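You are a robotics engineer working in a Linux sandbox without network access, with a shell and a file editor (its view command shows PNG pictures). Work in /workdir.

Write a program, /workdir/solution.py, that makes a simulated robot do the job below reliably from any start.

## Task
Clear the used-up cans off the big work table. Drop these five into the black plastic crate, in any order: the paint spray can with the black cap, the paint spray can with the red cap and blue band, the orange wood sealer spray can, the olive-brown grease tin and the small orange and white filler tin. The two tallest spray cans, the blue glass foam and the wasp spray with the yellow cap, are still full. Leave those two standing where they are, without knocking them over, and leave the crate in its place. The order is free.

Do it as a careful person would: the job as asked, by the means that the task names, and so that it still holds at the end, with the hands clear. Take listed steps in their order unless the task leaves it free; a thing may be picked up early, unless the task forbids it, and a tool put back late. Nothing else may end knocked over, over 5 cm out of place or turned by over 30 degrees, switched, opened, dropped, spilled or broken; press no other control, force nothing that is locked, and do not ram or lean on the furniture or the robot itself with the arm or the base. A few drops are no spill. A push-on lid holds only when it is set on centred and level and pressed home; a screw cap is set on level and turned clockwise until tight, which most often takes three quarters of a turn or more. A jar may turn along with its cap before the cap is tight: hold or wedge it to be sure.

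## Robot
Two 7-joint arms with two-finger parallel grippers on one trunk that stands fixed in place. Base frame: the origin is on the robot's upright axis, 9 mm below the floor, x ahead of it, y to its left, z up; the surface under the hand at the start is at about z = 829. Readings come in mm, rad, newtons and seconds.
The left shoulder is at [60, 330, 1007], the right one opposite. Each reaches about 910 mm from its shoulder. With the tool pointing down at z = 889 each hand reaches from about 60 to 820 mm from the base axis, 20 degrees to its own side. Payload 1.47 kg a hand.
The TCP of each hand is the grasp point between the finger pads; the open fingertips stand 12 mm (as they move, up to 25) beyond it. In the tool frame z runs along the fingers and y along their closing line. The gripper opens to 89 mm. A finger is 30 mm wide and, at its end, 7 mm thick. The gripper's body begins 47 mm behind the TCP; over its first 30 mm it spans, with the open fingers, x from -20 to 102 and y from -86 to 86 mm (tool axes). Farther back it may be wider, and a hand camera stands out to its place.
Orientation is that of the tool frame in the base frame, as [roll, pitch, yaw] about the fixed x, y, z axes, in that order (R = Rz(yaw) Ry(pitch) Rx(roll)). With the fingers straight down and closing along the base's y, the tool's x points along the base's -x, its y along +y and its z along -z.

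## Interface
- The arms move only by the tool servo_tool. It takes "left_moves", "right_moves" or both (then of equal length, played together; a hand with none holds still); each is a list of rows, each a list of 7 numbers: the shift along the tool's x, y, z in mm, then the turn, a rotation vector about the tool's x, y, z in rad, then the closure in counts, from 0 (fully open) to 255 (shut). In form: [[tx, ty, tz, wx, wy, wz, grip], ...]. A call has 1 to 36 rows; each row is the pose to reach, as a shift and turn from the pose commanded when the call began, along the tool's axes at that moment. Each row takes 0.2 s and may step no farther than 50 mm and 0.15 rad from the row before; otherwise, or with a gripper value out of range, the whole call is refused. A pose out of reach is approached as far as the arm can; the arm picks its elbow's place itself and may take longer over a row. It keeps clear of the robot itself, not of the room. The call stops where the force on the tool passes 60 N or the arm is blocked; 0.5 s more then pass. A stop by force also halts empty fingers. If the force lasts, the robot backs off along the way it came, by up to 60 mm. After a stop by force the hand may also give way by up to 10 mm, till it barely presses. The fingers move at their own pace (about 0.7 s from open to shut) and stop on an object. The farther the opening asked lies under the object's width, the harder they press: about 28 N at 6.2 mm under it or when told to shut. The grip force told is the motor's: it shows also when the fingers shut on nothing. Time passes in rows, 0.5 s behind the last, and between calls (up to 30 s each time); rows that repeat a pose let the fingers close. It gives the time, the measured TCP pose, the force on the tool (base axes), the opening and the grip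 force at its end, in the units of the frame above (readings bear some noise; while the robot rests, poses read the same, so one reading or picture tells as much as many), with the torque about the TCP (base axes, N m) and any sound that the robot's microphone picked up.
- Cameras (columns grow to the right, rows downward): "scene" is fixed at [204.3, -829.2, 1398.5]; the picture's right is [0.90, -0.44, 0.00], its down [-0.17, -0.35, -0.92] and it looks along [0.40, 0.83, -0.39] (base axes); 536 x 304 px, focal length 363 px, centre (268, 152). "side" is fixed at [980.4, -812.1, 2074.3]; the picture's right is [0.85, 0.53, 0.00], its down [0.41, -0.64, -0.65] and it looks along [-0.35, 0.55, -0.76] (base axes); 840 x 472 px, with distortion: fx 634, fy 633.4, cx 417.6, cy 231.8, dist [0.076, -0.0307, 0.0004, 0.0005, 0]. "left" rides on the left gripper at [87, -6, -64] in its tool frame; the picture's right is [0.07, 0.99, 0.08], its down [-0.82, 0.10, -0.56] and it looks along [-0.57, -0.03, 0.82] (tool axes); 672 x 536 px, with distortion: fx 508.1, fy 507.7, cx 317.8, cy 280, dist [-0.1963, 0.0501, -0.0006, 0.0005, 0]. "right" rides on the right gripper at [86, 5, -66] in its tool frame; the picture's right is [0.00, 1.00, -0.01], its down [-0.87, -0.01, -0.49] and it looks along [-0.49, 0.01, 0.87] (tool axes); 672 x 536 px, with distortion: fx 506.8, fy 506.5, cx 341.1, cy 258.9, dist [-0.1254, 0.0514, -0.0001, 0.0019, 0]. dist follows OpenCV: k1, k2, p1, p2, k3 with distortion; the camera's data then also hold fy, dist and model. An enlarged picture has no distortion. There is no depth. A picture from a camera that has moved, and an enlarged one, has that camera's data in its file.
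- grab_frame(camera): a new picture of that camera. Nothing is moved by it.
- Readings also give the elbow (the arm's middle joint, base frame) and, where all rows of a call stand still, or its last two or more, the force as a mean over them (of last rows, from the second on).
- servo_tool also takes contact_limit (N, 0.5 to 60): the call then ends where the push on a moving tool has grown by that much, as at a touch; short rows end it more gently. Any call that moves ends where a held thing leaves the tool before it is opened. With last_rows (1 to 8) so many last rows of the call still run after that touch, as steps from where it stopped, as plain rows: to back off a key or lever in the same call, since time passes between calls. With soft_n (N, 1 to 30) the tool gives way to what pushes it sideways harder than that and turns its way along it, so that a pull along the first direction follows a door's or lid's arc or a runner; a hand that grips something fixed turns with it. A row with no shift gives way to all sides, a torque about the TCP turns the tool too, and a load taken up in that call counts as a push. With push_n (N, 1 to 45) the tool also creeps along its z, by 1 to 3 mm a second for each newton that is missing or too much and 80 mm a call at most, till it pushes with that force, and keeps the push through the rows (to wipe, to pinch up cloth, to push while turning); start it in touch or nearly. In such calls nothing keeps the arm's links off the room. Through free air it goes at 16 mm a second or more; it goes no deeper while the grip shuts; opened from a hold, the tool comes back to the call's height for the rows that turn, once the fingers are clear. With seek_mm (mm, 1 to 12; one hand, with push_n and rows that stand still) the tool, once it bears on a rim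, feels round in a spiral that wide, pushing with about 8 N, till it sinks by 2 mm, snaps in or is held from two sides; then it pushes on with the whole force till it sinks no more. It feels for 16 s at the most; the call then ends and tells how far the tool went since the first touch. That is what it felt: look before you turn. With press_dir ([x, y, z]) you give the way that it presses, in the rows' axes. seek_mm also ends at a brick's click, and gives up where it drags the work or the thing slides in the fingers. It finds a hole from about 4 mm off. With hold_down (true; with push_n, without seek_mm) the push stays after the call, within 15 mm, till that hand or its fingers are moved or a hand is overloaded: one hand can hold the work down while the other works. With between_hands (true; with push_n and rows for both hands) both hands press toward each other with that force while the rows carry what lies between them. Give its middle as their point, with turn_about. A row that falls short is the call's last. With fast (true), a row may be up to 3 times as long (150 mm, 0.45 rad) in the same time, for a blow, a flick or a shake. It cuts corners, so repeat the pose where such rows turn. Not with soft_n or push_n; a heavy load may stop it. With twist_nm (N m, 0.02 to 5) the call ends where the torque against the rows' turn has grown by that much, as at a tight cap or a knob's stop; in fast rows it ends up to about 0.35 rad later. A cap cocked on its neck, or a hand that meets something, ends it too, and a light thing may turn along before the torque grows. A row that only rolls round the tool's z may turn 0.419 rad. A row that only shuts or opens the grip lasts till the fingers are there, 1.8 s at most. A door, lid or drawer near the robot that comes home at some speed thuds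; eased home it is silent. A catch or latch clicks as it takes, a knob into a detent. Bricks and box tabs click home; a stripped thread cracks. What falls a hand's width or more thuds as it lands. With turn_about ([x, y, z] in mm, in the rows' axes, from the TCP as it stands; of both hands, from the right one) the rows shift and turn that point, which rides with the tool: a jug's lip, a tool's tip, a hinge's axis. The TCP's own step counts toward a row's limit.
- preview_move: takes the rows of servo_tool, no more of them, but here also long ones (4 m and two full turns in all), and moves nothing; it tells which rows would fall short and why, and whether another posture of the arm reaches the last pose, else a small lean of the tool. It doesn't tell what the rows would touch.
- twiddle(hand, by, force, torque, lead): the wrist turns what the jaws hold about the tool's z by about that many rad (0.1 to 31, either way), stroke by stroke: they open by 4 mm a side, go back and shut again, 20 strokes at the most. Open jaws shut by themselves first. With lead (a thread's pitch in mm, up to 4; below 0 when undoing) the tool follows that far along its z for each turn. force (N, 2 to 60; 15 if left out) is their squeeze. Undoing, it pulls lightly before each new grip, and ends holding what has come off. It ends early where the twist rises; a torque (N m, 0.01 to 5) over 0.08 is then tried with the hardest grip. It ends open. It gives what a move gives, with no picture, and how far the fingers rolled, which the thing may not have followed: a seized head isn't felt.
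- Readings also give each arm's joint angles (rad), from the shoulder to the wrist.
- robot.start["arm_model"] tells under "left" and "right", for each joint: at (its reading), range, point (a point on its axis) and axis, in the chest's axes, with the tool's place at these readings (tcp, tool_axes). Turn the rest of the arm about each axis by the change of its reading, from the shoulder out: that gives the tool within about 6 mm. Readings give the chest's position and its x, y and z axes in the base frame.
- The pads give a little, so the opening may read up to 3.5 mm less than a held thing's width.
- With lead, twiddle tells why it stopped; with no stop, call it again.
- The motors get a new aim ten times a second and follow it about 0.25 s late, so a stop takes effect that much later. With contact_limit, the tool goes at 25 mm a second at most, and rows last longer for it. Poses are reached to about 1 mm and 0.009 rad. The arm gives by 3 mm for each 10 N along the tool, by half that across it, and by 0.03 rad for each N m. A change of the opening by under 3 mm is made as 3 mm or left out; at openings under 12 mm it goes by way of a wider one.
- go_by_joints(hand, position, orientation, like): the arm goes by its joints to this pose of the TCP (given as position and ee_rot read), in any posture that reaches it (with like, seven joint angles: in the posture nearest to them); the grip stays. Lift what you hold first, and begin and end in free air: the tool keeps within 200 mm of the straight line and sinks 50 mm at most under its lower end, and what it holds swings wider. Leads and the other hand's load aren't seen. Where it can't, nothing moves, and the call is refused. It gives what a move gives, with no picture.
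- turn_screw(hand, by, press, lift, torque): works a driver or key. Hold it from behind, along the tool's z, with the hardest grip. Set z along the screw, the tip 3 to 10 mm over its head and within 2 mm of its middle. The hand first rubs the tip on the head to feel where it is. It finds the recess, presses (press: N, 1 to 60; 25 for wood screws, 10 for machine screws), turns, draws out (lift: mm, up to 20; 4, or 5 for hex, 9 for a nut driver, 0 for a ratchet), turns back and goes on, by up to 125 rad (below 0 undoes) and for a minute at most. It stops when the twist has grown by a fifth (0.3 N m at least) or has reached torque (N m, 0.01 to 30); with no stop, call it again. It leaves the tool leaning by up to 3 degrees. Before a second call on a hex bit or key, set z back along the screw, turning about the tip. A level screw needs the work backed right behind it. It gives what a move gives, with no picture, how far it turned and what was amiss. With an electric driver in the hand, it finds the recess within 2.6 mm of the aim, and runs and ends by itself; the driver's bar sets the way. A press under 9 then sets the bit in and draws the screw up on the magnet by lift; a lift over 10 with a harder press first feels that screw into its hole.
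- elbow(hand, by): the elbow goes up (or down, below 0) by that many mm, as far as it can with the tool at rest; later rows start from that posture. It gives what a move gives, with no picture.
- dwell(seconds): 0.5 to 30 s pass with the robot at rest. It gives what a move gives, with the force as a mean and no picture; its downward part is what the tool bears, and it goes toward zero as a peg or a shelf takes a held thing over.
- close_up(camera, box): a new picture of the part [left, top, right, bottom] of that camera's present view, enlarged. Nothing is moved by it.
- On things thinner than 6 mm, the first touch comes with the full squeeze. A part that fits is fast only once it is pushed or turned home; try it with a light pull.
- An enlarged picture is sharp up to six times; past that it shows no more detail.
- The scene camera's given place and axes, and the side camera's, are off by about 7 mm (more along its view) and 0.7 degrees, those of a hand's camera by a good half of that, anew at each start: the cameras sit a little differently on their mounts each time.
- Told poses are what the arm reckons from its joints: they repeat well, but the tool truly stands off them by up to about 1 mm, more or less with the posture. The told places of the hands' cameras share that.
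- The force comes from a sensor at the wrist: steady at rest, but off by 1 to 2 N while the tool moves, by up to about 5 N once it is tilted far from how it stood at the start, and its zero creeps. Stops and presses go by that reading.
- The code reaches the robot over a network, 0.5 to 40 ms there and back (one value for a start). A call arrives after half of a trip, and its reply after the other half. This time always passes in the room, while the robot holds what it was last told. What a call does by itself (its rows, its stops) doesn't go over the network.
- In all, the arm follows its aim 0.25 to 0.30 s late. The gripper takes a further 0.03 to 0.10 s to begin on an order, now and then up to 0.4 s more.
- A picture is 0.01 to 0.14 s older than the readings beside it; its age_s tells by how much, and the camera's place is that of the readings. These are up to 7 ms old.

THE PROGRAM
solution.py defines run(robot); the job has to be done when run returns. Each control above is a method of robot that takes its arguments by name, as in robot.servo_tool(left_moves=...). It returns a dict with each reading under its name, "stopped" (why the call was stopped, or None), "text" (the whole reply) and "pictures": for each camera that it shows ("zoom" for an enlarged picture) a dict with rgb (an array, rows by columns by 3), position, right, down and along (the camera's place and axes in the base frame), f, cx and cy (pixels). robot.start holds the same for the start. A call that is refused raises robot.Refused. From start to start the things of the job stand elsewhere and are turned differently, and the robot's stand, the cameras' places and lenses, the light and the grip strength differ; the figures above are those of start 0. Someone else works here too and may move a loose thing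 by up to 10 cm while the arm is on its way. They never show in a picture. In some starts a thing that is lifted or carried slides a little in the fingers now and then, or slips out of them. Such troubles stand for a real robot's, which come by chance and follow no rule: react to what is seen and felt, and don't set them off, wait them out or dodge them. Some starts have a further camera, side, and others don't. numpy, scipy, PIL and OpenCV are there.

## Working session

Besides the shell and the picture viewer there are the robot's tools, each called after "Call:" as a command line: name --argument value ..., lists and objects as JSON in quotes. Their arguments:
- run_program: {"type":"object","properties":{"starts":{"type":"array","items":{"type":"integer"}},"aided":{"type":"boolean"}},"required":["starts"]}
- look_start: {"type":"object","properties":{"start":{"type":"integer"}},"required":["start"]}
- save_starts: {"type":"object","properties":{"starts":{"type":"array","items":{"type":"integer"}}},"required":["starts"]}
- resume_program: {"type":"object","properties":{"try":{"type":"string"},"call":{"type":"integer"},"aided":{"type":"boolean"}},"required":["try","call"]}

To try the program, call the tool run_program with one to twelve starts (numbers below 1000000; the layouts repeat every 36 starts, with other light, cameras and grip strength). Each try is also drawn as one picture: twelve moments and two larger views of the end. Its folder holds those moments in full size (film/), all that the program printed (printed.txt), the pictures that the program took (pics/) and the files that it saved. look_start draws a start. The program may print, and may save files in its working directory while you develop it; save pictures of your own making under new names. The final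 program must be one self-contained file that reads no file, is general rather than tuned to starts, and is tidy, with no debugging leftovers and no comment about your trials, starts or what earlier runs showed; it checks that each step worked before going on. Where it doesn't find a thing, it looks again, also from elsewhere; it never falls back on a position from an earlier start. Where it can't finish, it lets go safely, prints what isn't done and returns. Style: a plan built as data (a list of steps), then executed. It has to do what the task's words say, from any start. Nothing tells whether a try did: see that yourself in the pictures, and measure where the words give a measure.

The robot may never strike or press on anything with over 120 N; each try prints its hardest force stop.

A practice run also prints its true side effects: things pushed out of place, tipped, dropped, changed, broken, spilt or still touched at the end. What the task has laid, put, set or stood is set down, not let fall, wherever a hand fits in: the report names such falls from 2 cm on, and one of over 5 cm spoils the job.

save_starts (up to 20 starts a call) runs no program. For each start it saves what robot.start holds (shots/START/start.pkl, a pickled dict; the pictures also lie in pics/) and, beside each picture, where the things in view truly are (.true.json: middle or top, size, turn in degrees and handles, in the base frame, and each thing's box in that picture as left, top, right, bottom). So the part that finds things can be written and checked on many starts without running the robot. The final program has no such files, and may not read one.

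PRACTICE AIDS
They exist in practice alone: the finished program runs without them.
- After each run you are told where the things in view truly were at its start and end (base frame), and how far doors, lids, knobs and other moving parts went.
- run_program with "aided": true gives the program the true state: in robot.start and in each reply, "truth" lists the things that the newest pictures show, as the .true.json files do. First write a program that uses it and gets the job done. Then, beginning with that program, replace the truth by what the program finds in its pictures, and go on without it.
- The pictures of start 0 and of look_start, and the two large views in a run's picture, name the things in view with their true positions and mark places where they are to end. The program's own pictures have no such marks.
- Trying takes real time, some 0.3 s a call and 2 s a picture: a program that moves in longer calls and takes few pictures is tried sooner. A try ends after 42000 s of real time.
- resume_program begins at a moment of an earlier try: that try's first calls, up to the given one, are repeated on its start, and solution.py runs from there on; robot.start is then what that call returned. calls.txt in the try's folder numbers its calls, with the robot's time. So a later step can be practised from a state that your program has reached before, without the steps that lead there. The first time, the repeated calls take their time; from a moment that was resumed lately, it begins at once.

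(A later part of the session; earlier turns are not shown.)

Call:
run_program --starts '[36,38,45,50,53,54,56,57]'

```text
start 36: the program ran to its end; ended at 322 s after 169 calls; force stops 0; side effects: none; picture: runs/029_start36/film.png
truly, at the start (base frame, mm): black paint can middle [500.0, 424.0, 911.0], turned -78.0 degrees; scrap crate middle [863.0, 16.0, 910.0], turned -81.0 degrees; red paint can middle [436.0, -312.0, 920.0], turned -59.0 degrees; wood sealer can middle [512.0, 212.0, 918.0], turned -173.0 degrees; grease tin middle [376.0, 314.0, 904.0], turned 51.0 degrees; filler tin middle [465.0, -47.0, 894.0], turned -12.0 degrees; glass foam can middle [515.0, 111.0, 949.0], turned 56.0 degrees; wasp spray can middle [606.0, -237.0, 947.0], turned 111.0 degrees; spray can cap middle [515.0, 111.0, 1063.0], turned 56.0 degrees; spray can cap middle [436.0, -312.0, 1005.0], turned -59.0 degrees; spray can cap middle [606.0, -237.0, 1058.0], turned 111.0 degrees; spray can cap middle [512.0, 212.0, 1000.0], turned -173.0 degrees; spray can cap middle [500.0, 424.0, 986.0], turned -78.0 degrees
truly, at the end (base frame, mm): black paint can middle [874.0, -7.0, 922.0], turned -109.0 degrees; scrap crate middle [863.0, 16.0, 910.0], turned -81.0 degrees; red paint can middle [785.0, 128.0, 932.0], turned -25.0 degrees; wood sealer can middle [791.0, -10.0, 930.0], turned -107.0 degrees; grease tin middle [882.0, 126.0, 915.0], turned 101.0 degrees; filler tin middle [873.0, -100.0, 905.0], turned -145.0 degrees; glass foam can middle [515.0, 111.0, 949.0], turned 56.0 degrees; wasp spray can middle [606.0, -237.0, 947.0], turned 111.0 degrees; spray can cap middle [606.0, -237.0, 1058.0], turned 111.0 degrees
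truly, parts that move: left screw slides from 0 (shut) to 22 (open) mm: 0 at the start, 0 to 0 on the way, 0 at the end; right screw slides from 0 (shut) to 22 (open) mm: 0 at the start, 0 to 0 on the way, 0 at the end; nail slides from 0 (shut) to 22 (open) mm: 0 at the start, 0 to 0 on the way, 0 at the end
  [14] .40 .53 .48 .47 .46 .46 .48 .44 
gre l 0.4/5.0 f63   [23] gre m0.44 t0 d3 
fil r 0.4/4.7 f51   [32] fil m0.48 t0 d20 
red l 0.5/6.3 f63   [43] red m0.46 t0 d1 
bla r 0.7/6.3 f87   [54] bla m0.38 t0 d3 
woo l 0.4/8.3 f63   [65] woo m0.43 t0 d9 
Done: the five used-up cans are in the crate and the two full ones stand.

start 38: the program ran to its end; ended at 310 s after 167 calls; force stops 0; side effects: none; picture: runs/029_start38/film.png
truly, at the start (base frame, mm): black paint can middle [521.0, 447.0, 903.0], turned -104.0 degrees; scrap crate middle [850.0, 52.0, 896.0], turned -85.0 degrees; red paint can middle [444.0, -296.0, 913.0], turned -98.0 degrees; wood sealer can middle [461.0, 49.0, 911.0], turned 122.0 degrees; grease tin middle [473.0, 186.0, 892.0], turned 61.0 degrees; filler tin middle [656.0, -34.0, 882.0], turned -5.0 degrees; glass foam can middle [578.0, 92.0, 943.0], turned -70.0 degrees; wasp spray can middle [555.0, -188.0, 941.0], turned 62.0 degrees; spray can cap middle [461.0, 49.0, 996.0], turned 122.0 degrees; spray can cap middle [578.0, 92.0, 1062.0], turned -70.0 degrees; spray can cap middle [555.0, -188.0, 1057.0], turned 62.0 degrees; spray can cap middle [444.0, -296.0, 1002.0], turned -98.0 degrees; spray can cap middle [521.0, 447.0, 981.0], turned -104.0 degrees
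truly, at the end (base frame, mm): black paint can middle [808.0, 45.0, 914.0], turned -107.0 degrees; scrap crate middle [850.0, 51.0, 896.0], turned -84.0 degrees; red paint can middle [810.0, -65.0, 924.0], turned -113.0 degrees; wood sealer can middle [881.0, -53.0, 922.0], turned 91.0 degrees; grease tin middle [885.0, 142.0, 903.0], turned 91.0 degrees; filler tin middle [808.0, 135.0, 893.0], turned -38.0 degrees; glass foam can middle [578.0, 92.0, 943.0], turned -70.0 degrees; wasp spray can middle [555.0, -188.0, 941.0], turned 62.0 degrees
truly, parts that move: left screw slides from 0 (shut) to 22 (open) mm: 0 at the start, 0 to 0 on the way, 0 at the end; right screw slides from 0 (shut) to 22 (open) mm: 0 at the start, 0 to 0 on the way, 0 at the end; nail slides from 0 (shut) to 22 (open) mm: 0 at the start, 0 to 0 on the way, 0 at the end; teal drill trigger slides from 0 (shut) to 8 (open) mm: -0 at the start, -0 to -0 on the way, -0 at the end
  [14] .40 .51 .51 .50 .48 .45 .45 .50 
gre l 0.4/4.4 f27   [23] gre m0.46 t0 d6 
fil l 1.3/4.1 f39   [32] fil m0.51 t0 d6 
bla l 0.3/6.2 f63   [43] bla m0.37 t0 d8 
red r 0.3/6.8 f63   [54] red m0.48 t0 d1 
woo r 0.4/10.8 f120   [65] woo m0.42 t0 d13 
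Done: the five used-up cans are in the crate and the two full ones stand.

start 45: the program ran to its end; ended at 396 s after 210 calls; force stops 0; side effects: none; picture: runs/029_start45/film.png
truly, at the start (base frame, mm): black paint can middle [476.0, 9.0, 907.0], turned 174.0 degrees; scrap crate middle [864.0, -106.0, 900.0], turned -91.0 degrees; red paint can middle [433.0, -379.0, 917.0], turned -66.0 degrees; wood sealer can middle [611.0, -183.0, 915.0], turned 110.0 degrees; grease tin middle [536.0, -73.0, 895.0], turned 100.0 degrees; filler tin middle [505.0, -261.0, 885.0], turned 30.0 degrees; glass foam can middle [570.0, 61.0, 948.0], turned -91.0 degrees; wasp spray can middle [566.0, -407.0, 945.0], turned 47.0 degrees; spray can cap middle [570.0, 61.0, 1069.0], turned -91.0 degrees; spray can cap middle [476.0, 9.0, 987.0], turned 174.0 degrees; spray can cap middle [433.0, -379.0, 1007.0], turned -66.0 degrees; spray can cap middle [566.0, -407.0, 1063.0], turned 47.0 degrees; spray can cap middle [611.0, -183.0, 1002.0], turned 110.0 degrees
truly, at the end (base frame, mm): black paint can middle [842.0, -213.0, 918.0], turned 147.0 degrees; scrap crate middle [867.0, -106.0, 900.0], turned -91.0 degrees; red paint can middle [875.0, -86.0, 864.0], turned -117.0 degrees; wood sealer can middle [832.0, 16.0, 926.0], turned 139.0 degrees; grease tin middle [818.0, -146.0, 859.0], turned 77.0 degrees; filler tin middle [923.0, -209.0, 896.0], turned 62.0 degrees; glass foam can middle [570.0, 61.0, 948.0], turned -91.0 degrees; wasp spray can middle [566.0, -407.0, 945.0], turned 47.0 degrees; spray can cap middle [566.0, -407.0, 1063.0], turned 47.0 degrees
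truly, parts that move: left screw slides from 0 (shut) to 22 (open) mm: 0 at the start, 0 to 0 on the way, 0 at the end; right screw slides from 0 (shut) to 22 (open) mm: 0 at the start, 0 to 0 on the way, 0 at the end; nail slides from 0 (shut) to 22 (open) mm: 0 at the start, 0 to 0 on the way, 0 at the end; teal drill trigger slides from 0 (shut) to 8 (open) mm: -0 at the start, -0 to -0 on the way, -0 at the end
  [14] .37 .51 .50 .49 .50 .48 .48 .44 
fil r 0.5/4.0 f39   [23] fil m0.51 t0 d18 
red l 0.4/5.3 f63 Could not carry the red paint can: stopped in row 18 (left hand): the held thing left the tool; the commanded pose is now the measured one
  [32] red m0.41 t89 d130 
woo l 0.8/3.9 f63 Could not carry the wood sealer can: stopped in row 7 (left hand): the held thing left the tool; the commanded pose is now the measured one
  [41] gre m0.42 t0 woo m0.43 t90 d406 OUT 
gre r 0.3/3.7 f39 Could not lift the grease tin: stopped in row 5 (right hand): the held thing left the tool; the commanded pose is now the measured one
  [48] gre m0.37 t88 d214 OUT 
bla r 0.5/6.2 f87   [59] bla m0.38 t0 d18 
woo l 0.8/6.9 f100 Could not aim at the wood sealer can: it is 5 mm off its planned place
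  [64] 
woo l 0.8/7.0 f100   [73] woo m0.46 t0 d14 
gre r 2.0/21.1 f88LY   [82] red m0.37 t89 gre m0.37 t89 d46 
Done: the five used-up cans are in the crate and the two full ones stand.

start 50: the program ran to its end; ended at 346 s after 192 calls; force stops 0; side effects: none; picture: runs/029_start50/film.png
truly, at the start (base frame, mm): black paint can middle [533.0, 314.0, 912.0], turned 114.0 degrees; scrap crate middle [849.0, -184.0, 907.0], turned 86.0 degrees; red paint can middle [544.0, -649.0, 922.0], turned -34.0 degrees; wood sealer can middle [543.0, -67.0, 920.0], turned 126.0 degrees; grease tin middle [419.0, 62.0, 904.0], turned 43.0 degrees; filler tin middle [470.0, -330.0, 894.0], turned -112.0 degrees; glass foam can middle [815.0, 125.0, 951.0], turned -17.0 degrees; wasp spray can middle [603.0, -216.0, 949.0], turned 58.0 degrees; spray can cap middle [543.0, -67.0, 1003.0], turned 126.0 degrees; spray can cap middle [603.0, -216.0, 1062.0], turned 58.0 degrees; spray can cap middle [533.0, 314.0, 988.0], turned 114.0 degrees
truly, at the end (base frame, mm): black paint can middle [834.0, -86.0, 923.0], turned 124.0 degrees; scrap crate middle [849.0, -184.0, 907.0], turned 86.0 degrees; red paint can middle [867.0, -172.0, 933.0], turned -6.0 degrees; wood sealer can middle [782.0, -186.0, 931.0], turned 127.0 degrees; grease tin middle [810.0, -263.0, 915.0], turned -13.0 degrees; filler tin middle [900.0, -264.0, 905.0], turned -159.0 degrees; glass foam can middle [815.0, 125.0, 951.0], turned -17.0 degrees; wasp spray can middle [603.0, -216.0, 949.0], turned 58.0 degrees
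truly, parts that move: nail slides from 0 (shut) to 22 (open) mm: 0 at the start, 0 to 0 on the way, 0 at the end; right screw slides from 0 (shut) to 22 (open) mm: 0 at the start, 0 to 0 on the way, 0 at the end; left screw slides from 0 (shut) to 22 (open) mm: 0 at the start, 0 to 0 on the way, 0 at the end
  [14] .41 .51 .49 .51 .45 .44 .43 .42 
fil r 0.3/4.8 f39   [23] fil m0.52 t0 d9 
gre r 0.4/5.0 f39   [32] gre m0.43 t0 d2 
bla l 0.4/6.6 f87   [43] bla m0.40 t0 d17 
red r 0.3/5.7 f75 Could not hold the red paint can: its weight isn't in the hand
  [51] red m0.40 t0 d609 OUT 
red r 0.3/5.7 f75   [62] red m0.41 t0 d15 
woo r 0.6/7.9 f75   [73] woo m0.36 t0 d6 
Done: the five used-up cans are in the crate and the two full ones stand.

start 53: the program ran to its end; ended at 436 s after 198 calls; force stops 0; side effects: none; picture: runs/029_start53/film.png
truly, at the start (base frame, mm): black paint can middle [466.0, 211.0, 921.0], turned 32.0 degrees; scrap crate middle [864.0, -5.0, 914.0], turned 179.0 degrees; red paint can middle [415.0, -500.0, 932.0], turned 166.0 degrees; wood sealer can middle [511.0, -237.0, 929.0], turned -170.0 degrees; grease tin middle [500.0, -29.0, 904.0], turned 48.0 degrees; filler tin middle [398.0, -292.0, 894.0], turned -157.0 degrees; glass foam can middle [638.0, 199.0, 964.0], turned 90.0 degrees; wasp spray can middle [443.0, -140.0, 961.0], turned 29.0 degrees; spray can cap middle [443.0, -140.0, 1085.0], turned 29.0 degrees; spray can cap middle [466.0, 211.0, 1005.0], turned 32.0 degrees; spray can cap middle [638.0, 199.0, 1091.0], turned 90.0 degrees; spray can cap middle [511.0, -237.0, 1021.0], turned -170.0 degrees; spray can cap middle [415.0, -500.0, 1026.0], turned 166.0 degrees
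truly, at the end (base frame, mm): black paint can middle [765.0, 62.0, 933.0], turned 66.0 degrees; scrap crate middle [864.0, -5.0, 914.0], turned 179.0 degrees; red paint can middle [821.0, -76.0, 944.0], turned 162.0 degrees; wood sealer can middle [741.0, -10.0, 941.0], turned 124.0 degrees; grease tin middle [950.0, -80.0, 869.0], turned 117.0 degrees; filler tin middle [849.0, 40.0, 906.0], turned -85.0 degrees; glass foam can middle [638.0, 199.0, 964.0], turned 90.0 degrees; wasp spray can middle [443.0, -140.0, 961.0], turned 29.0 degrees; spray can cap middle [443.0, -140.0, 1085.0], turned 29.0 degrees
truly, parts that move: nail slides from 0 (shut) to 22 (open) mm: 0 at the start, 0 to 0 on the way, 0 at the end; right screw slides from 0 (shut) to 22 (open) mm: 0 at the start, 0 to 0 on the way, 0 at the end; teal drill trigger slides from 0 (shut) to 8 (open) mm: -0 at the start, -0 to -0 on the way, -0 at the end; left screw slides from 0 (shut) to 22 (open) mm: 0 at the start, 0 to 0 on the way, 0 at the end
  [14] .38 .52 .52 .48 .48 .47 .47 .46 
gre l 0.3/4.4 f3 Could not lift the grease tin: stopped in row 6 (left hand): the held thing left the tool; the commanded pose is now the measured one
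  [21] gre m0.45 t0 d340 OUT 
gre l 0.3/4.5 f3 Could not carry the grease tin: stopped in row 14 (left hand): the held thing left the tool; the commanded pose is now the measured one
  [28] gre m0.40 t87 d173 
fil l 0.5/6.0 f39   [37] fil m0.52 t0 d10 
red r 0.2/5.0 f63   [48] red m0.49 t0 d1 
woo r 0.4/6.9 f51   [59] woo m0.43 t0 d2 
bla r 0.6/11.0 f75 Could not lift the black paint can: stopped in row 8 (right hand): the held thing left the tool; the commanded pose is now the measured one
  [67] bla m0.40 t91 d278 OUT 
bla l 2.0/16.8 f160   [76] bla m0.34 t0 d14 
Done: the five used-up cans are in the crate and the two full ones stand.

start 54: the program ran to its end; ended at 274 s after 165 calls; force stops 0; side effects: none; picture: runs/029_start54/film.png
truly, at the start (base frame, mm): black paint can middle [628.0, 389.0, 900.0], turned -68.0 degrees; scrap crate middle [842.0, -137.0, 900.0], turned -90.0 degrees; red paint can middle [376.0, -470.0, 910.0], turned -104.0 degrees; wood sealer can middle [616.0, 145.0, 907.0], turned -176.0 degrees; grease tin middle [436.0, 1.0, 895.0], turned -78.0 degrees; filler tin middle [522.0, -181.0, 885.0], turned 42.0 degrees; glass foam can middle [505.0, 113.0, 938.0], turned 78.0 degrees; wasp spray can middle [541.0, -327.0, 935.0], turned 120.0 degrees; spray can cap middle [505.0, 113.0, 1048.0], turned 78.0 degrees; spray can cap middle [541.0, -327.0, 1044.0], turned 120.0 degrees; spray can cap middle [616.0, 145.0, 987.0], turned -176.0 degrees; spray can cap middle [376.0, -470.0, 992.0], turned -104.0 degrees; spray can cap middle [628.0, 389.0, 973.0], turned -68.0 degrees
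truly, at the end (base frame, mm): black paint can middle [840.0, -26.0, 911.0], turned -85.0 degrees; scrap crate middle [842.0, -137.0, 900.0], turned -90.0 degrees; red paint can middle [826.0, -267.0, 921.0], turned 169.0 degrees; wood sealer can middle [780.0, -78.0, 918.0], turned -111.0 degrees; grease tin middle [894.0, -220.0, 906.0], turned -135.0 degrees; filler tin middle [874.0, -121.0, 896.0], turned 16.0 degrees; glass foam can middle [505.0, 113.0, 938.0], turned 78.0 degrees; wasp spray can middle [541.0, -327.0, 935.0], turned 120.0 degrees; spray can cap middle [541.0, -327.0, 1044.0], turned 120.0 degrees
truly, parts that move: nail slides from 0 (shut) to 22 (open) mm: 0 at the start, 0 to 0 on the way, 0 at the end; right screw slides from 0 (shut) to 22 (open) mm: 0 at the start, 0 to 0 on the way, 0 at the end; left screw slides from 0 (shut) to 22 (open) mm: 0 at the start, 0 to 0 on the way, 0 at the end
  [14] .38 .50 .48 .48 .47 .47 .44 .42 
gre r 0.4/2.6 f3   [23] gre m0.42 t0 d2 
fil r 0.4/4.2 f3   [32] fil m0.49 t0 d1 
red r 0.3/6.9 f75   [43] red m0.48 t0 d13 
bla l 0.4/5.9 f87   [54] bla m0.39 t0 d10 
woo l 0.5/5.8 f63   [65] woo m0.39 t0 d11 
Done: the five used-up cans are in the crate and the two full ones stand.

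start 56: the program ran to its end; ended at 555 s after 294 calls; force stops 0; side effects: spray can/cap was pushed out of place; spray can/cap was pushed out of place; spray can/cap came off; spray can/cap came off; picture: runs/029_start56/film.png
truly, at the start (base frame, mm): black paint can middle [403.0, 224.0, 916.0], turned 66.0 degrees; scrap crate middle [858.0, 33.0, 903.0], turned -87.0 degrees; red paint can middle [526.0, -437.0, 926.0], turned 96.0 degrees; wood sealer can middle [563.0, 179.0, 924.0], turned -56.0 degrees; grease tin middle [398.0, 57.0, 899.0], turned 105.0 degrees; filler tin middle [537.0, -99.0, 889.0], turned 60.0 degrees; glass foam can middle [763.0, 291.0, 959.0], turned -77.0 degrees; wasp spray can middle [435.0, -76.0, 956.0], turned -22.0 degrees; spray can cap middle [403.0, 224.0, 999.0], turned 66.0 degrees; spray can cap middle [435.0, -76.0, 1080.0], turned -22.0 degrees; spray can cap middle [526.0, -437.0, 1021.0], turned 96.0 degrees; spray can cap middle [563.0, 179.0, 1016.0], turned -56.0 degrees
truly, at the end (base frame, mm): black paint can middle [772.0, 153.0, 927.0], turned 165.0 degrees; scrap crate middle [858.0, 33.0, 903.0], turned -87.0 degrees; red paint can middle [795.0, -1.0, 937.0], turned 88.0 degrees; wood sealer can middle [801.0, 81.0, 935.0], turned -69.0 degrees; grease tin middle [868.0, 119.0, 910.0], turned 127.0 degrees; filler tin middle [858.0, -53.0, 900.0], turned -20.0 degrees; glass foam can middle [763.0, 291.0, 959.0], turned -77.0 degrees; wasp spray can middle [435.0, -76.0, 956.0], turned -22.0 degrees
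truly, parts that move: right screw slides from 0 (shut) to 22 (open) mm: 0 at the start, 0 to 0 on the way, 0 at the end; left screw slides from 0 (shut) to 22 (open) mm: 0 at the start, 0 to 0 on the way, 0 at the end; nail slides from 0 (shut) to 22 (open) mm: 0 at the start, 0 to 0 on the way, 0 at the end; teal drill trigger slides from 0 (shut) to 8 (open) mm: -0 at the start, -0 to -0 on the way, -0 at the end
  [14] .40 .54 .51 .51 .52 .49 .45 .49 
gre l 0.4/3.6 f15   [23] gre m0.44 t0 d2 
fil r 0.6/4.7 f51   [32] fil m0.48 t0 d17 
red r 0.2/4.9 f51   [43] red m0.44 t0 d6 
bla l 0.3/7.0 f75   [54] ['black paint can']
  [68] ['black paint can']
  [82] ['black paint can']
woo l 0.5/4.5 f51 Could not lower the wood sealer can: it stopped 133 mm short
  [90] ['wood sealer can']
Could not back off the wood sealer can: the left hand fell 28 mm short
  [97] ['wood sealer can', 'black paint can', 'grease tin']
  [111] ['wood sealer can', 'black paint can', 'grease tin']
  [125] ['wood sealer can', 'black paint can', 'grease tin']
The wood sealer can was let go in the crate; it can't be made out there, nor anywhere else.
The black paint can was let go in the crate; it can't be made out there, nor anywhere else.
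The grease tin was let go in the crate; it can't be made out there, nor anywhere else.
Done: the five used-up cans are in the crate and the two full ones stand.

start 57: the program ran to its end; ended at 330 s after 168 calls; force stops 0; side effects: none; picture: runs/029_start57/film.png
truly, at the start (base frame, mm): black paint can middle [536.0, 222.0, 901.0], turned -162.0 degrees; scrap crate middle [880.0, -77.0, 903.0], turned -81.0 degrees; red paint can middle [481.0, -316.0, 910.0], turned 91.0 degrees; wood sealer can middle [455.0, -78.0, 908.0], turned -90.0 degrees; grease tin middle [478.0, 25.0, 892.0], turned -29.0 degrees; filler tin middle [345.0, -50.0, 882.0], turned -11.0 degrees; glass foam can middle [370.0, 161.0, 939.0], turned -11.0 degrees; wasp spray can middle [603.0, -81.0, 937.0], turned 158.0 degrees; spray can cap middle [370.0, 161.0, 1054.0], turned -11.0 degrees; spray can cap middle [536.0, 222.0, 977.0], turned -162.0 degrees; spray can cap middle [455.0, -78.0, 991.0], turned -90.0 degrees; spray can cap middle [603.0, -81.0, 1050.0], turned 158.0 degrees; spray can cap middle [481.0, -316.0, 996.0], turned 91.0 degrees
truly, at the end (base frame, mm): black paint can middle [794.0, -11.0, 913.0], turned -116.0 degrees; scrap crate middle [880.0, -77.0, 903.0], turned -81.0 degrees; red paint can middle [826.0, -201.0, 922.0], turned 65.0 degrees; wood sealer can middle [898.0, 13.0, 860.0], turned 146.0 degrees; grease tin middle [840.0, 33.0, 904.0], turned 58.0 degrees; filler tin middle [896.0, -165.0, 894.0], turned -25.0 degrees; glass foam can middle [370.0, 161.0, 939.0], turned -11.0 degrees; wasp spray can middle [603.0, -81.0, 937.0], turned 158.0 degrees; spray can cap middle [370.0, 161.0, 1054.0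], turned -11.0 degrees
truly, parts that move: nail slides from 0 (shut) to 22 (open) mm: 0 at the start, 0 to 0 on the way, 0 at the end; right screw slides from 0 (shut) to 22 (open) mm: 0 at the start, 0 to 0 on the way, 0 at the end; left screw slides from 0 (shut) to 22 (open) mm: 0 at the start, 0 to 0 on the way, 0 at the end; teal drill trigger slides from 0 (shut) to 8 (open) mm: -0 at the start, -0 to -0 on the way, -0 at the end
  [14] .34 .51 .48 .48 .47 .46 .45 .46 
fil r 0.4/5.5 f39   [23] fil m0.48 t0 d6 
gre l 0.5/5.8 f63   [32] gre m0.40 t0 d3 
red r 0.4/4.8 f75   [43] red m0.45 t0 d9 
bla l 0.4/7.9 f100   [54] bla m0.33 t0 d14 
woo r 0.5/10.3 f100   [65] woo m0.20 t93 d81 
Done: the five used-up cans are in the crate and the two full ones stand.
```

```bash
cd /workdir; ls; ls src dev; wc -l src/*; cat src/1_things.py
```

```text
dev
pics
runs
shots
solution.py
src
src_lying_bak
start0
dev:
a.py
base.py
build.sh
common.py
e1.py
e2.py
e3.py
e4.py
e5.py
e6.py
g.py
g2.py
g3.py
g4.py
g5.py
hook.py
hook_ik.py
hook_roll.py
hq.py
k.py
lw.py
m.py
m_left.png
m_right.png
m_scene.png
m_side.png
mc.py
mont.py
o1.txt
o2.txt
p1.py
p10.py
p11.py
p12.py
p13.py
p14.py
p15.py
p16.py
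p17.py
p18.py
p19.py
p2.py
p20.py
p3.py
p4.py
p5.py
p6.py
p7.py
p8.py
p9.py
prof.pkl
px.py
px2.py
rec.py
sol.py
solution_hooked_bak.py
tp.py
v.png
v2.png
vr.py

src:
1_things.py
2_arm.py
3_a_views.py
3_b_find.py
4_plan.py
5_drive.py
6_job.py
  241 src/1_things.py
  176 src/2_arm.py
  111 src/3_a_views.py
  297 src/3_b_find.py
  301 src/4_plan.py
  133 src/5_drive.py
  349 src/6_job.py
 1608 total
"""Clear the five used-up cans off the work table into the crate.

The hand cameras measure the table, the crate and all seven cans. For each
used-up can a transfer is planned as a list of steps that keeps hand, arm and
load clear of everything else, and is then executed with a check at each step.
Lengths are in mm and angles in rad, in the base frame unless noted.
"""
import contextlib
import itertools
from collections import Counter
from dataclasses import dataclass, field, replace

import cv2
import numpy as np
from scipy.optimize import least_squares
from scipy.spatial.transform import Rotation

UP = np.array([0.0, 0.0, 1.0])
HANDS = {"left": 1.0, "right": -1.0}
deg = np.radians


def norm(v):
    return np.sqrt(np.einsum("...i,...i->...", v, v))


def unit(v):
    return v / np.maximum(norm(v), 1e-9)[..., None]


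def level(angle):
    """The level unit vector with this heading."""
    return np.stack([np.cos(angle), np.sin(angle), np.zeros_like(angle)], -1)


def heading(v):
    return np.arctan2(v[..., 1], v[..., 0])


def grid(*axes):
    """Every combination of the given values, one to a row."""
    return np.stack(np.meshgrid(*axes, indexing="ij"), -1).reshape(-1, len(axes))


def corner_distance(a, b):
    """Signed distance to the region where both a and b are negative."""
    return np.hypot(np.maximum(a, 0), np.maximum(b, 0)) + np.minimum(np.maximum(a, b), 0)


# ---------------------------------------------------------------- the things

# Brightness, red over green and green over blue of upright faces, as logarithms against
# the table's wood, and how much each of them varies. Faces that look up are brighter.
WHITE = (-0.03, -0.11, -0.24), (0.42, 0.09, 0.12)
CREAM = (0.02, -0.04, -0.17), (0.38, 0.12, 0.13)
METAL = (-0.28, -0.13, -0.24), (0.45, 0.09, 0.12)
BLACK = (-1.05, -0.06, -0.19), (0.42, 0.09, 0.14)
RED = (-0.72, 0.90, -0.28), (0.35, 0.33, 0.30)
CORAL = (-0.65, 0.58, -0.02), (0.35, 0.22, 0.28)
ORANGE = (-0.55, 0.56, 0.22), (0.40, 0.22, 0.40)
PEACH = (-0.15, 0.10, -0.03), (0.30, 0.09, 0.15)
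OLIVE = (-0.60, -0.01, 0.06), (0.32, 0.07, 0.13)
NAVY = (-0.52, -0.27, -0.57), (0.38, 0.22, 0.21)
BLUE = (-0.52, -0.75, -0.70), (0.35, 0.28, 0.22)
YELLOW = (-0.25, -0.12, 0.52), (0.35, 0.09, 0.27)
GREEN = (-0.70, -0.12, 0.12), (0.35, 0.10, 0.18)
SHADED_WOOD = (-0.75, 0.00, 0.00), (0.35, 0.08, 0.12)
TOP_LIGHT = 0.45


@dataclass(frozen=True)
class Kind:
    """Nominal shape and colours of a can; the true size is measured as a scale of it."""
    radius: float
    height: float
    cap: float
    top: tuple
    band: tuple
    label: tuple
    used_up: bool = True

    @property
    def stripes(self):
        """Rings of one colour round the can, as (from height, to height, colour)."""
        body = self.height - self.cap
        upper = (body + 1, self.height, self.top) if self.cap else (0.88 * body, 0.97 * body, self.band)
        return [(0.17 * body, 0.385 * body, self.band), (0.385 * body, 0.88 * body, self.label), upper]


KINDS = {
    "glass foam can": Kind(32.5, 271, 49, BLUE, NAVY, WHITE, used_up=False),
    "wasp spray can": Kind(32.5, 266, 49, YELLOW, GREEN, WHITE, used_up=False),
    "wood sealer can": Kind(32.5, 205, 49, CORAL, ORANGE, PEACH),
    "red paint can": Kind(32.5, 210, 49, RED, NAVY, WHITE),
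    "filler tin": Kind(31, 130, 0, METAL, ORANGE, CREAM),
    "black paint can": Kind(32.5, 190, 49, BLACK, BLACK, WHITE),
    "grease tin": Kind(28, 150, 0, METAL, BLACK, OLIVE),
}
USED_UP = [name for name, kind in KINDS.items() if kind.used_up]


@dataclass
class Can:
    name: str
    foot: np.ndarray
    axis: np.ndarray
    scale: float

    @property
    def radius(self):
        return KINDS[self.name].radius * self.scale

    @property
    def height(self):
        return KINDS[self.name].height * self.scale

    @property
    def cap(self):
        return KINDS[self.name].cap * self.scale

    @property
    def top(self):
        return self.foot + self.axis * self.height

    @property
    def middle(self):
        return self.foot + self.axis * self.height / 2

    @property
    def balance(self):
        return self.middle - self.axis * self.cap / 6

    @property
    def upright(self):
        return self.axis[2] > 0.98

    def distance(self, points):
        offset = points - self.middle
        along = offset @ self.axis
        across = np.sqrt(np.maximum(norm(offset) ** 2 - along ** 2, 0))
        return corner_distance(across - self.radius, np.abs(along) - self.height / 2)

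    def ring(self, count):
        """Unit vectors all round the axis."""
        side = unit(np.cross(self.axis, np.eye(3)[np.argmin(np.abs(self.axis))]))
        return level(np.arange(count) * 2 * np.pi / count)[:, :2] @ [side, np.cross(self.axis, side)]

    def slices(self):
        """The can as convex pieces, each given by its corners."""
        rings = np.linspace(self.foot, self.top, 7)[:, None] + (self.radius + 2) * self.ring(14)
        return list(np.concatenate([rings[:-1], rings[1:]], 1))


@dataclass
class Crate:
    foot: np.ndarray
    yaw: float
    scale: float

    name = "crate"
    SIZE = np.array([400.0, 300.0, 170.0])
    WALL, FLOOR, POST = 14.0, 11.0, 18.0

    @property
    def half(self):
        return self.SIZE[:2] * self.scale / 2

    @property
    def rim(self):
        return self.foot[2] + self.SIZE[2] * self.scale

    @property
    def floor(self):
        return self.foot[2] + self.FLOOR

    @property
    def axes(self):
        return level(np.array([self.yaw, self.yaw + np.pi / 2]))

    def beyond(self, points):
        """How far points lie outside the outline, along and across the crate."""
        return np.abs((points - self.foot) @ self.axes.T) - self.half

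    def outside(self, points):
        beyond = self.beyond(points)
        return corner_distance(beyond[..., 0], beyond[..., 1])

    def distance(self, points):
        """Distance to the walls and corner posts."""
        wall = np.abs(self.outside(points) + self.WALL / 2) - self.WALL / 2
        post = norm(self.beyond(points) + 25) - self.POST
        return corner_distance(np.minimum(wall, post), points[..., 2] - self.rim)

    def slices(self):
        """The walls as convex pieces, each given by its corners."""
        signs = np.array([(1, 1), (1, -1), (-1, -1), (-1, 1), (1, 1)])
        corners = self.foot + (signs[:, None] * [self.half, self.half - self.WALL]) @ self.axes
        step = (self.rim - self.foot[2]) / 6 * UP
        return [np.concatenate([*corners[i:i + 2], *corners[i:i + 2] + step]) + k * step
                for i in range(4) for k in range(6)]

    def holds(self, can):
        return self.outside(can.middle) < -self.WALL and can.middle[2] < self.rim


@dataclass
class World:
    table: float = None
    crate: Crate = None
    cans: dict = field(default_factory=dict)
    scales: dict = field(default_factory=dict)
    dropped_in: set = field(default_factory=set)

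    def enter(self, thing):
        self.scales[thing.name] = thing.scale
        if thing.name == Crate.name:
            self.crate = thing
        else:
            self.cans[thing.name] = thing

    def forget(self, name):
        if name == Crate.name:
            self.crate = None
        else:
            self.cans.pop(name, None)

    def missing(self):
        return [Crate.name] * (self.crate is None) + [name for name in KINDS if name not in self.cans]

    def things(self, without=None):
        """All that has been found, but for the thing named."""
        return [thing for thing in (self.crate, *self.cans.values()) if thing and thing.name != without]

    def distance(self, points, without=None):
        return np.min([thing.distance(points) for thing in self.things(without)], axis=0)

    def left_over(self):
        return [name for name in USED_UP
                if name not in self.cans or not self.crate.holds(self.cans[name])]
```

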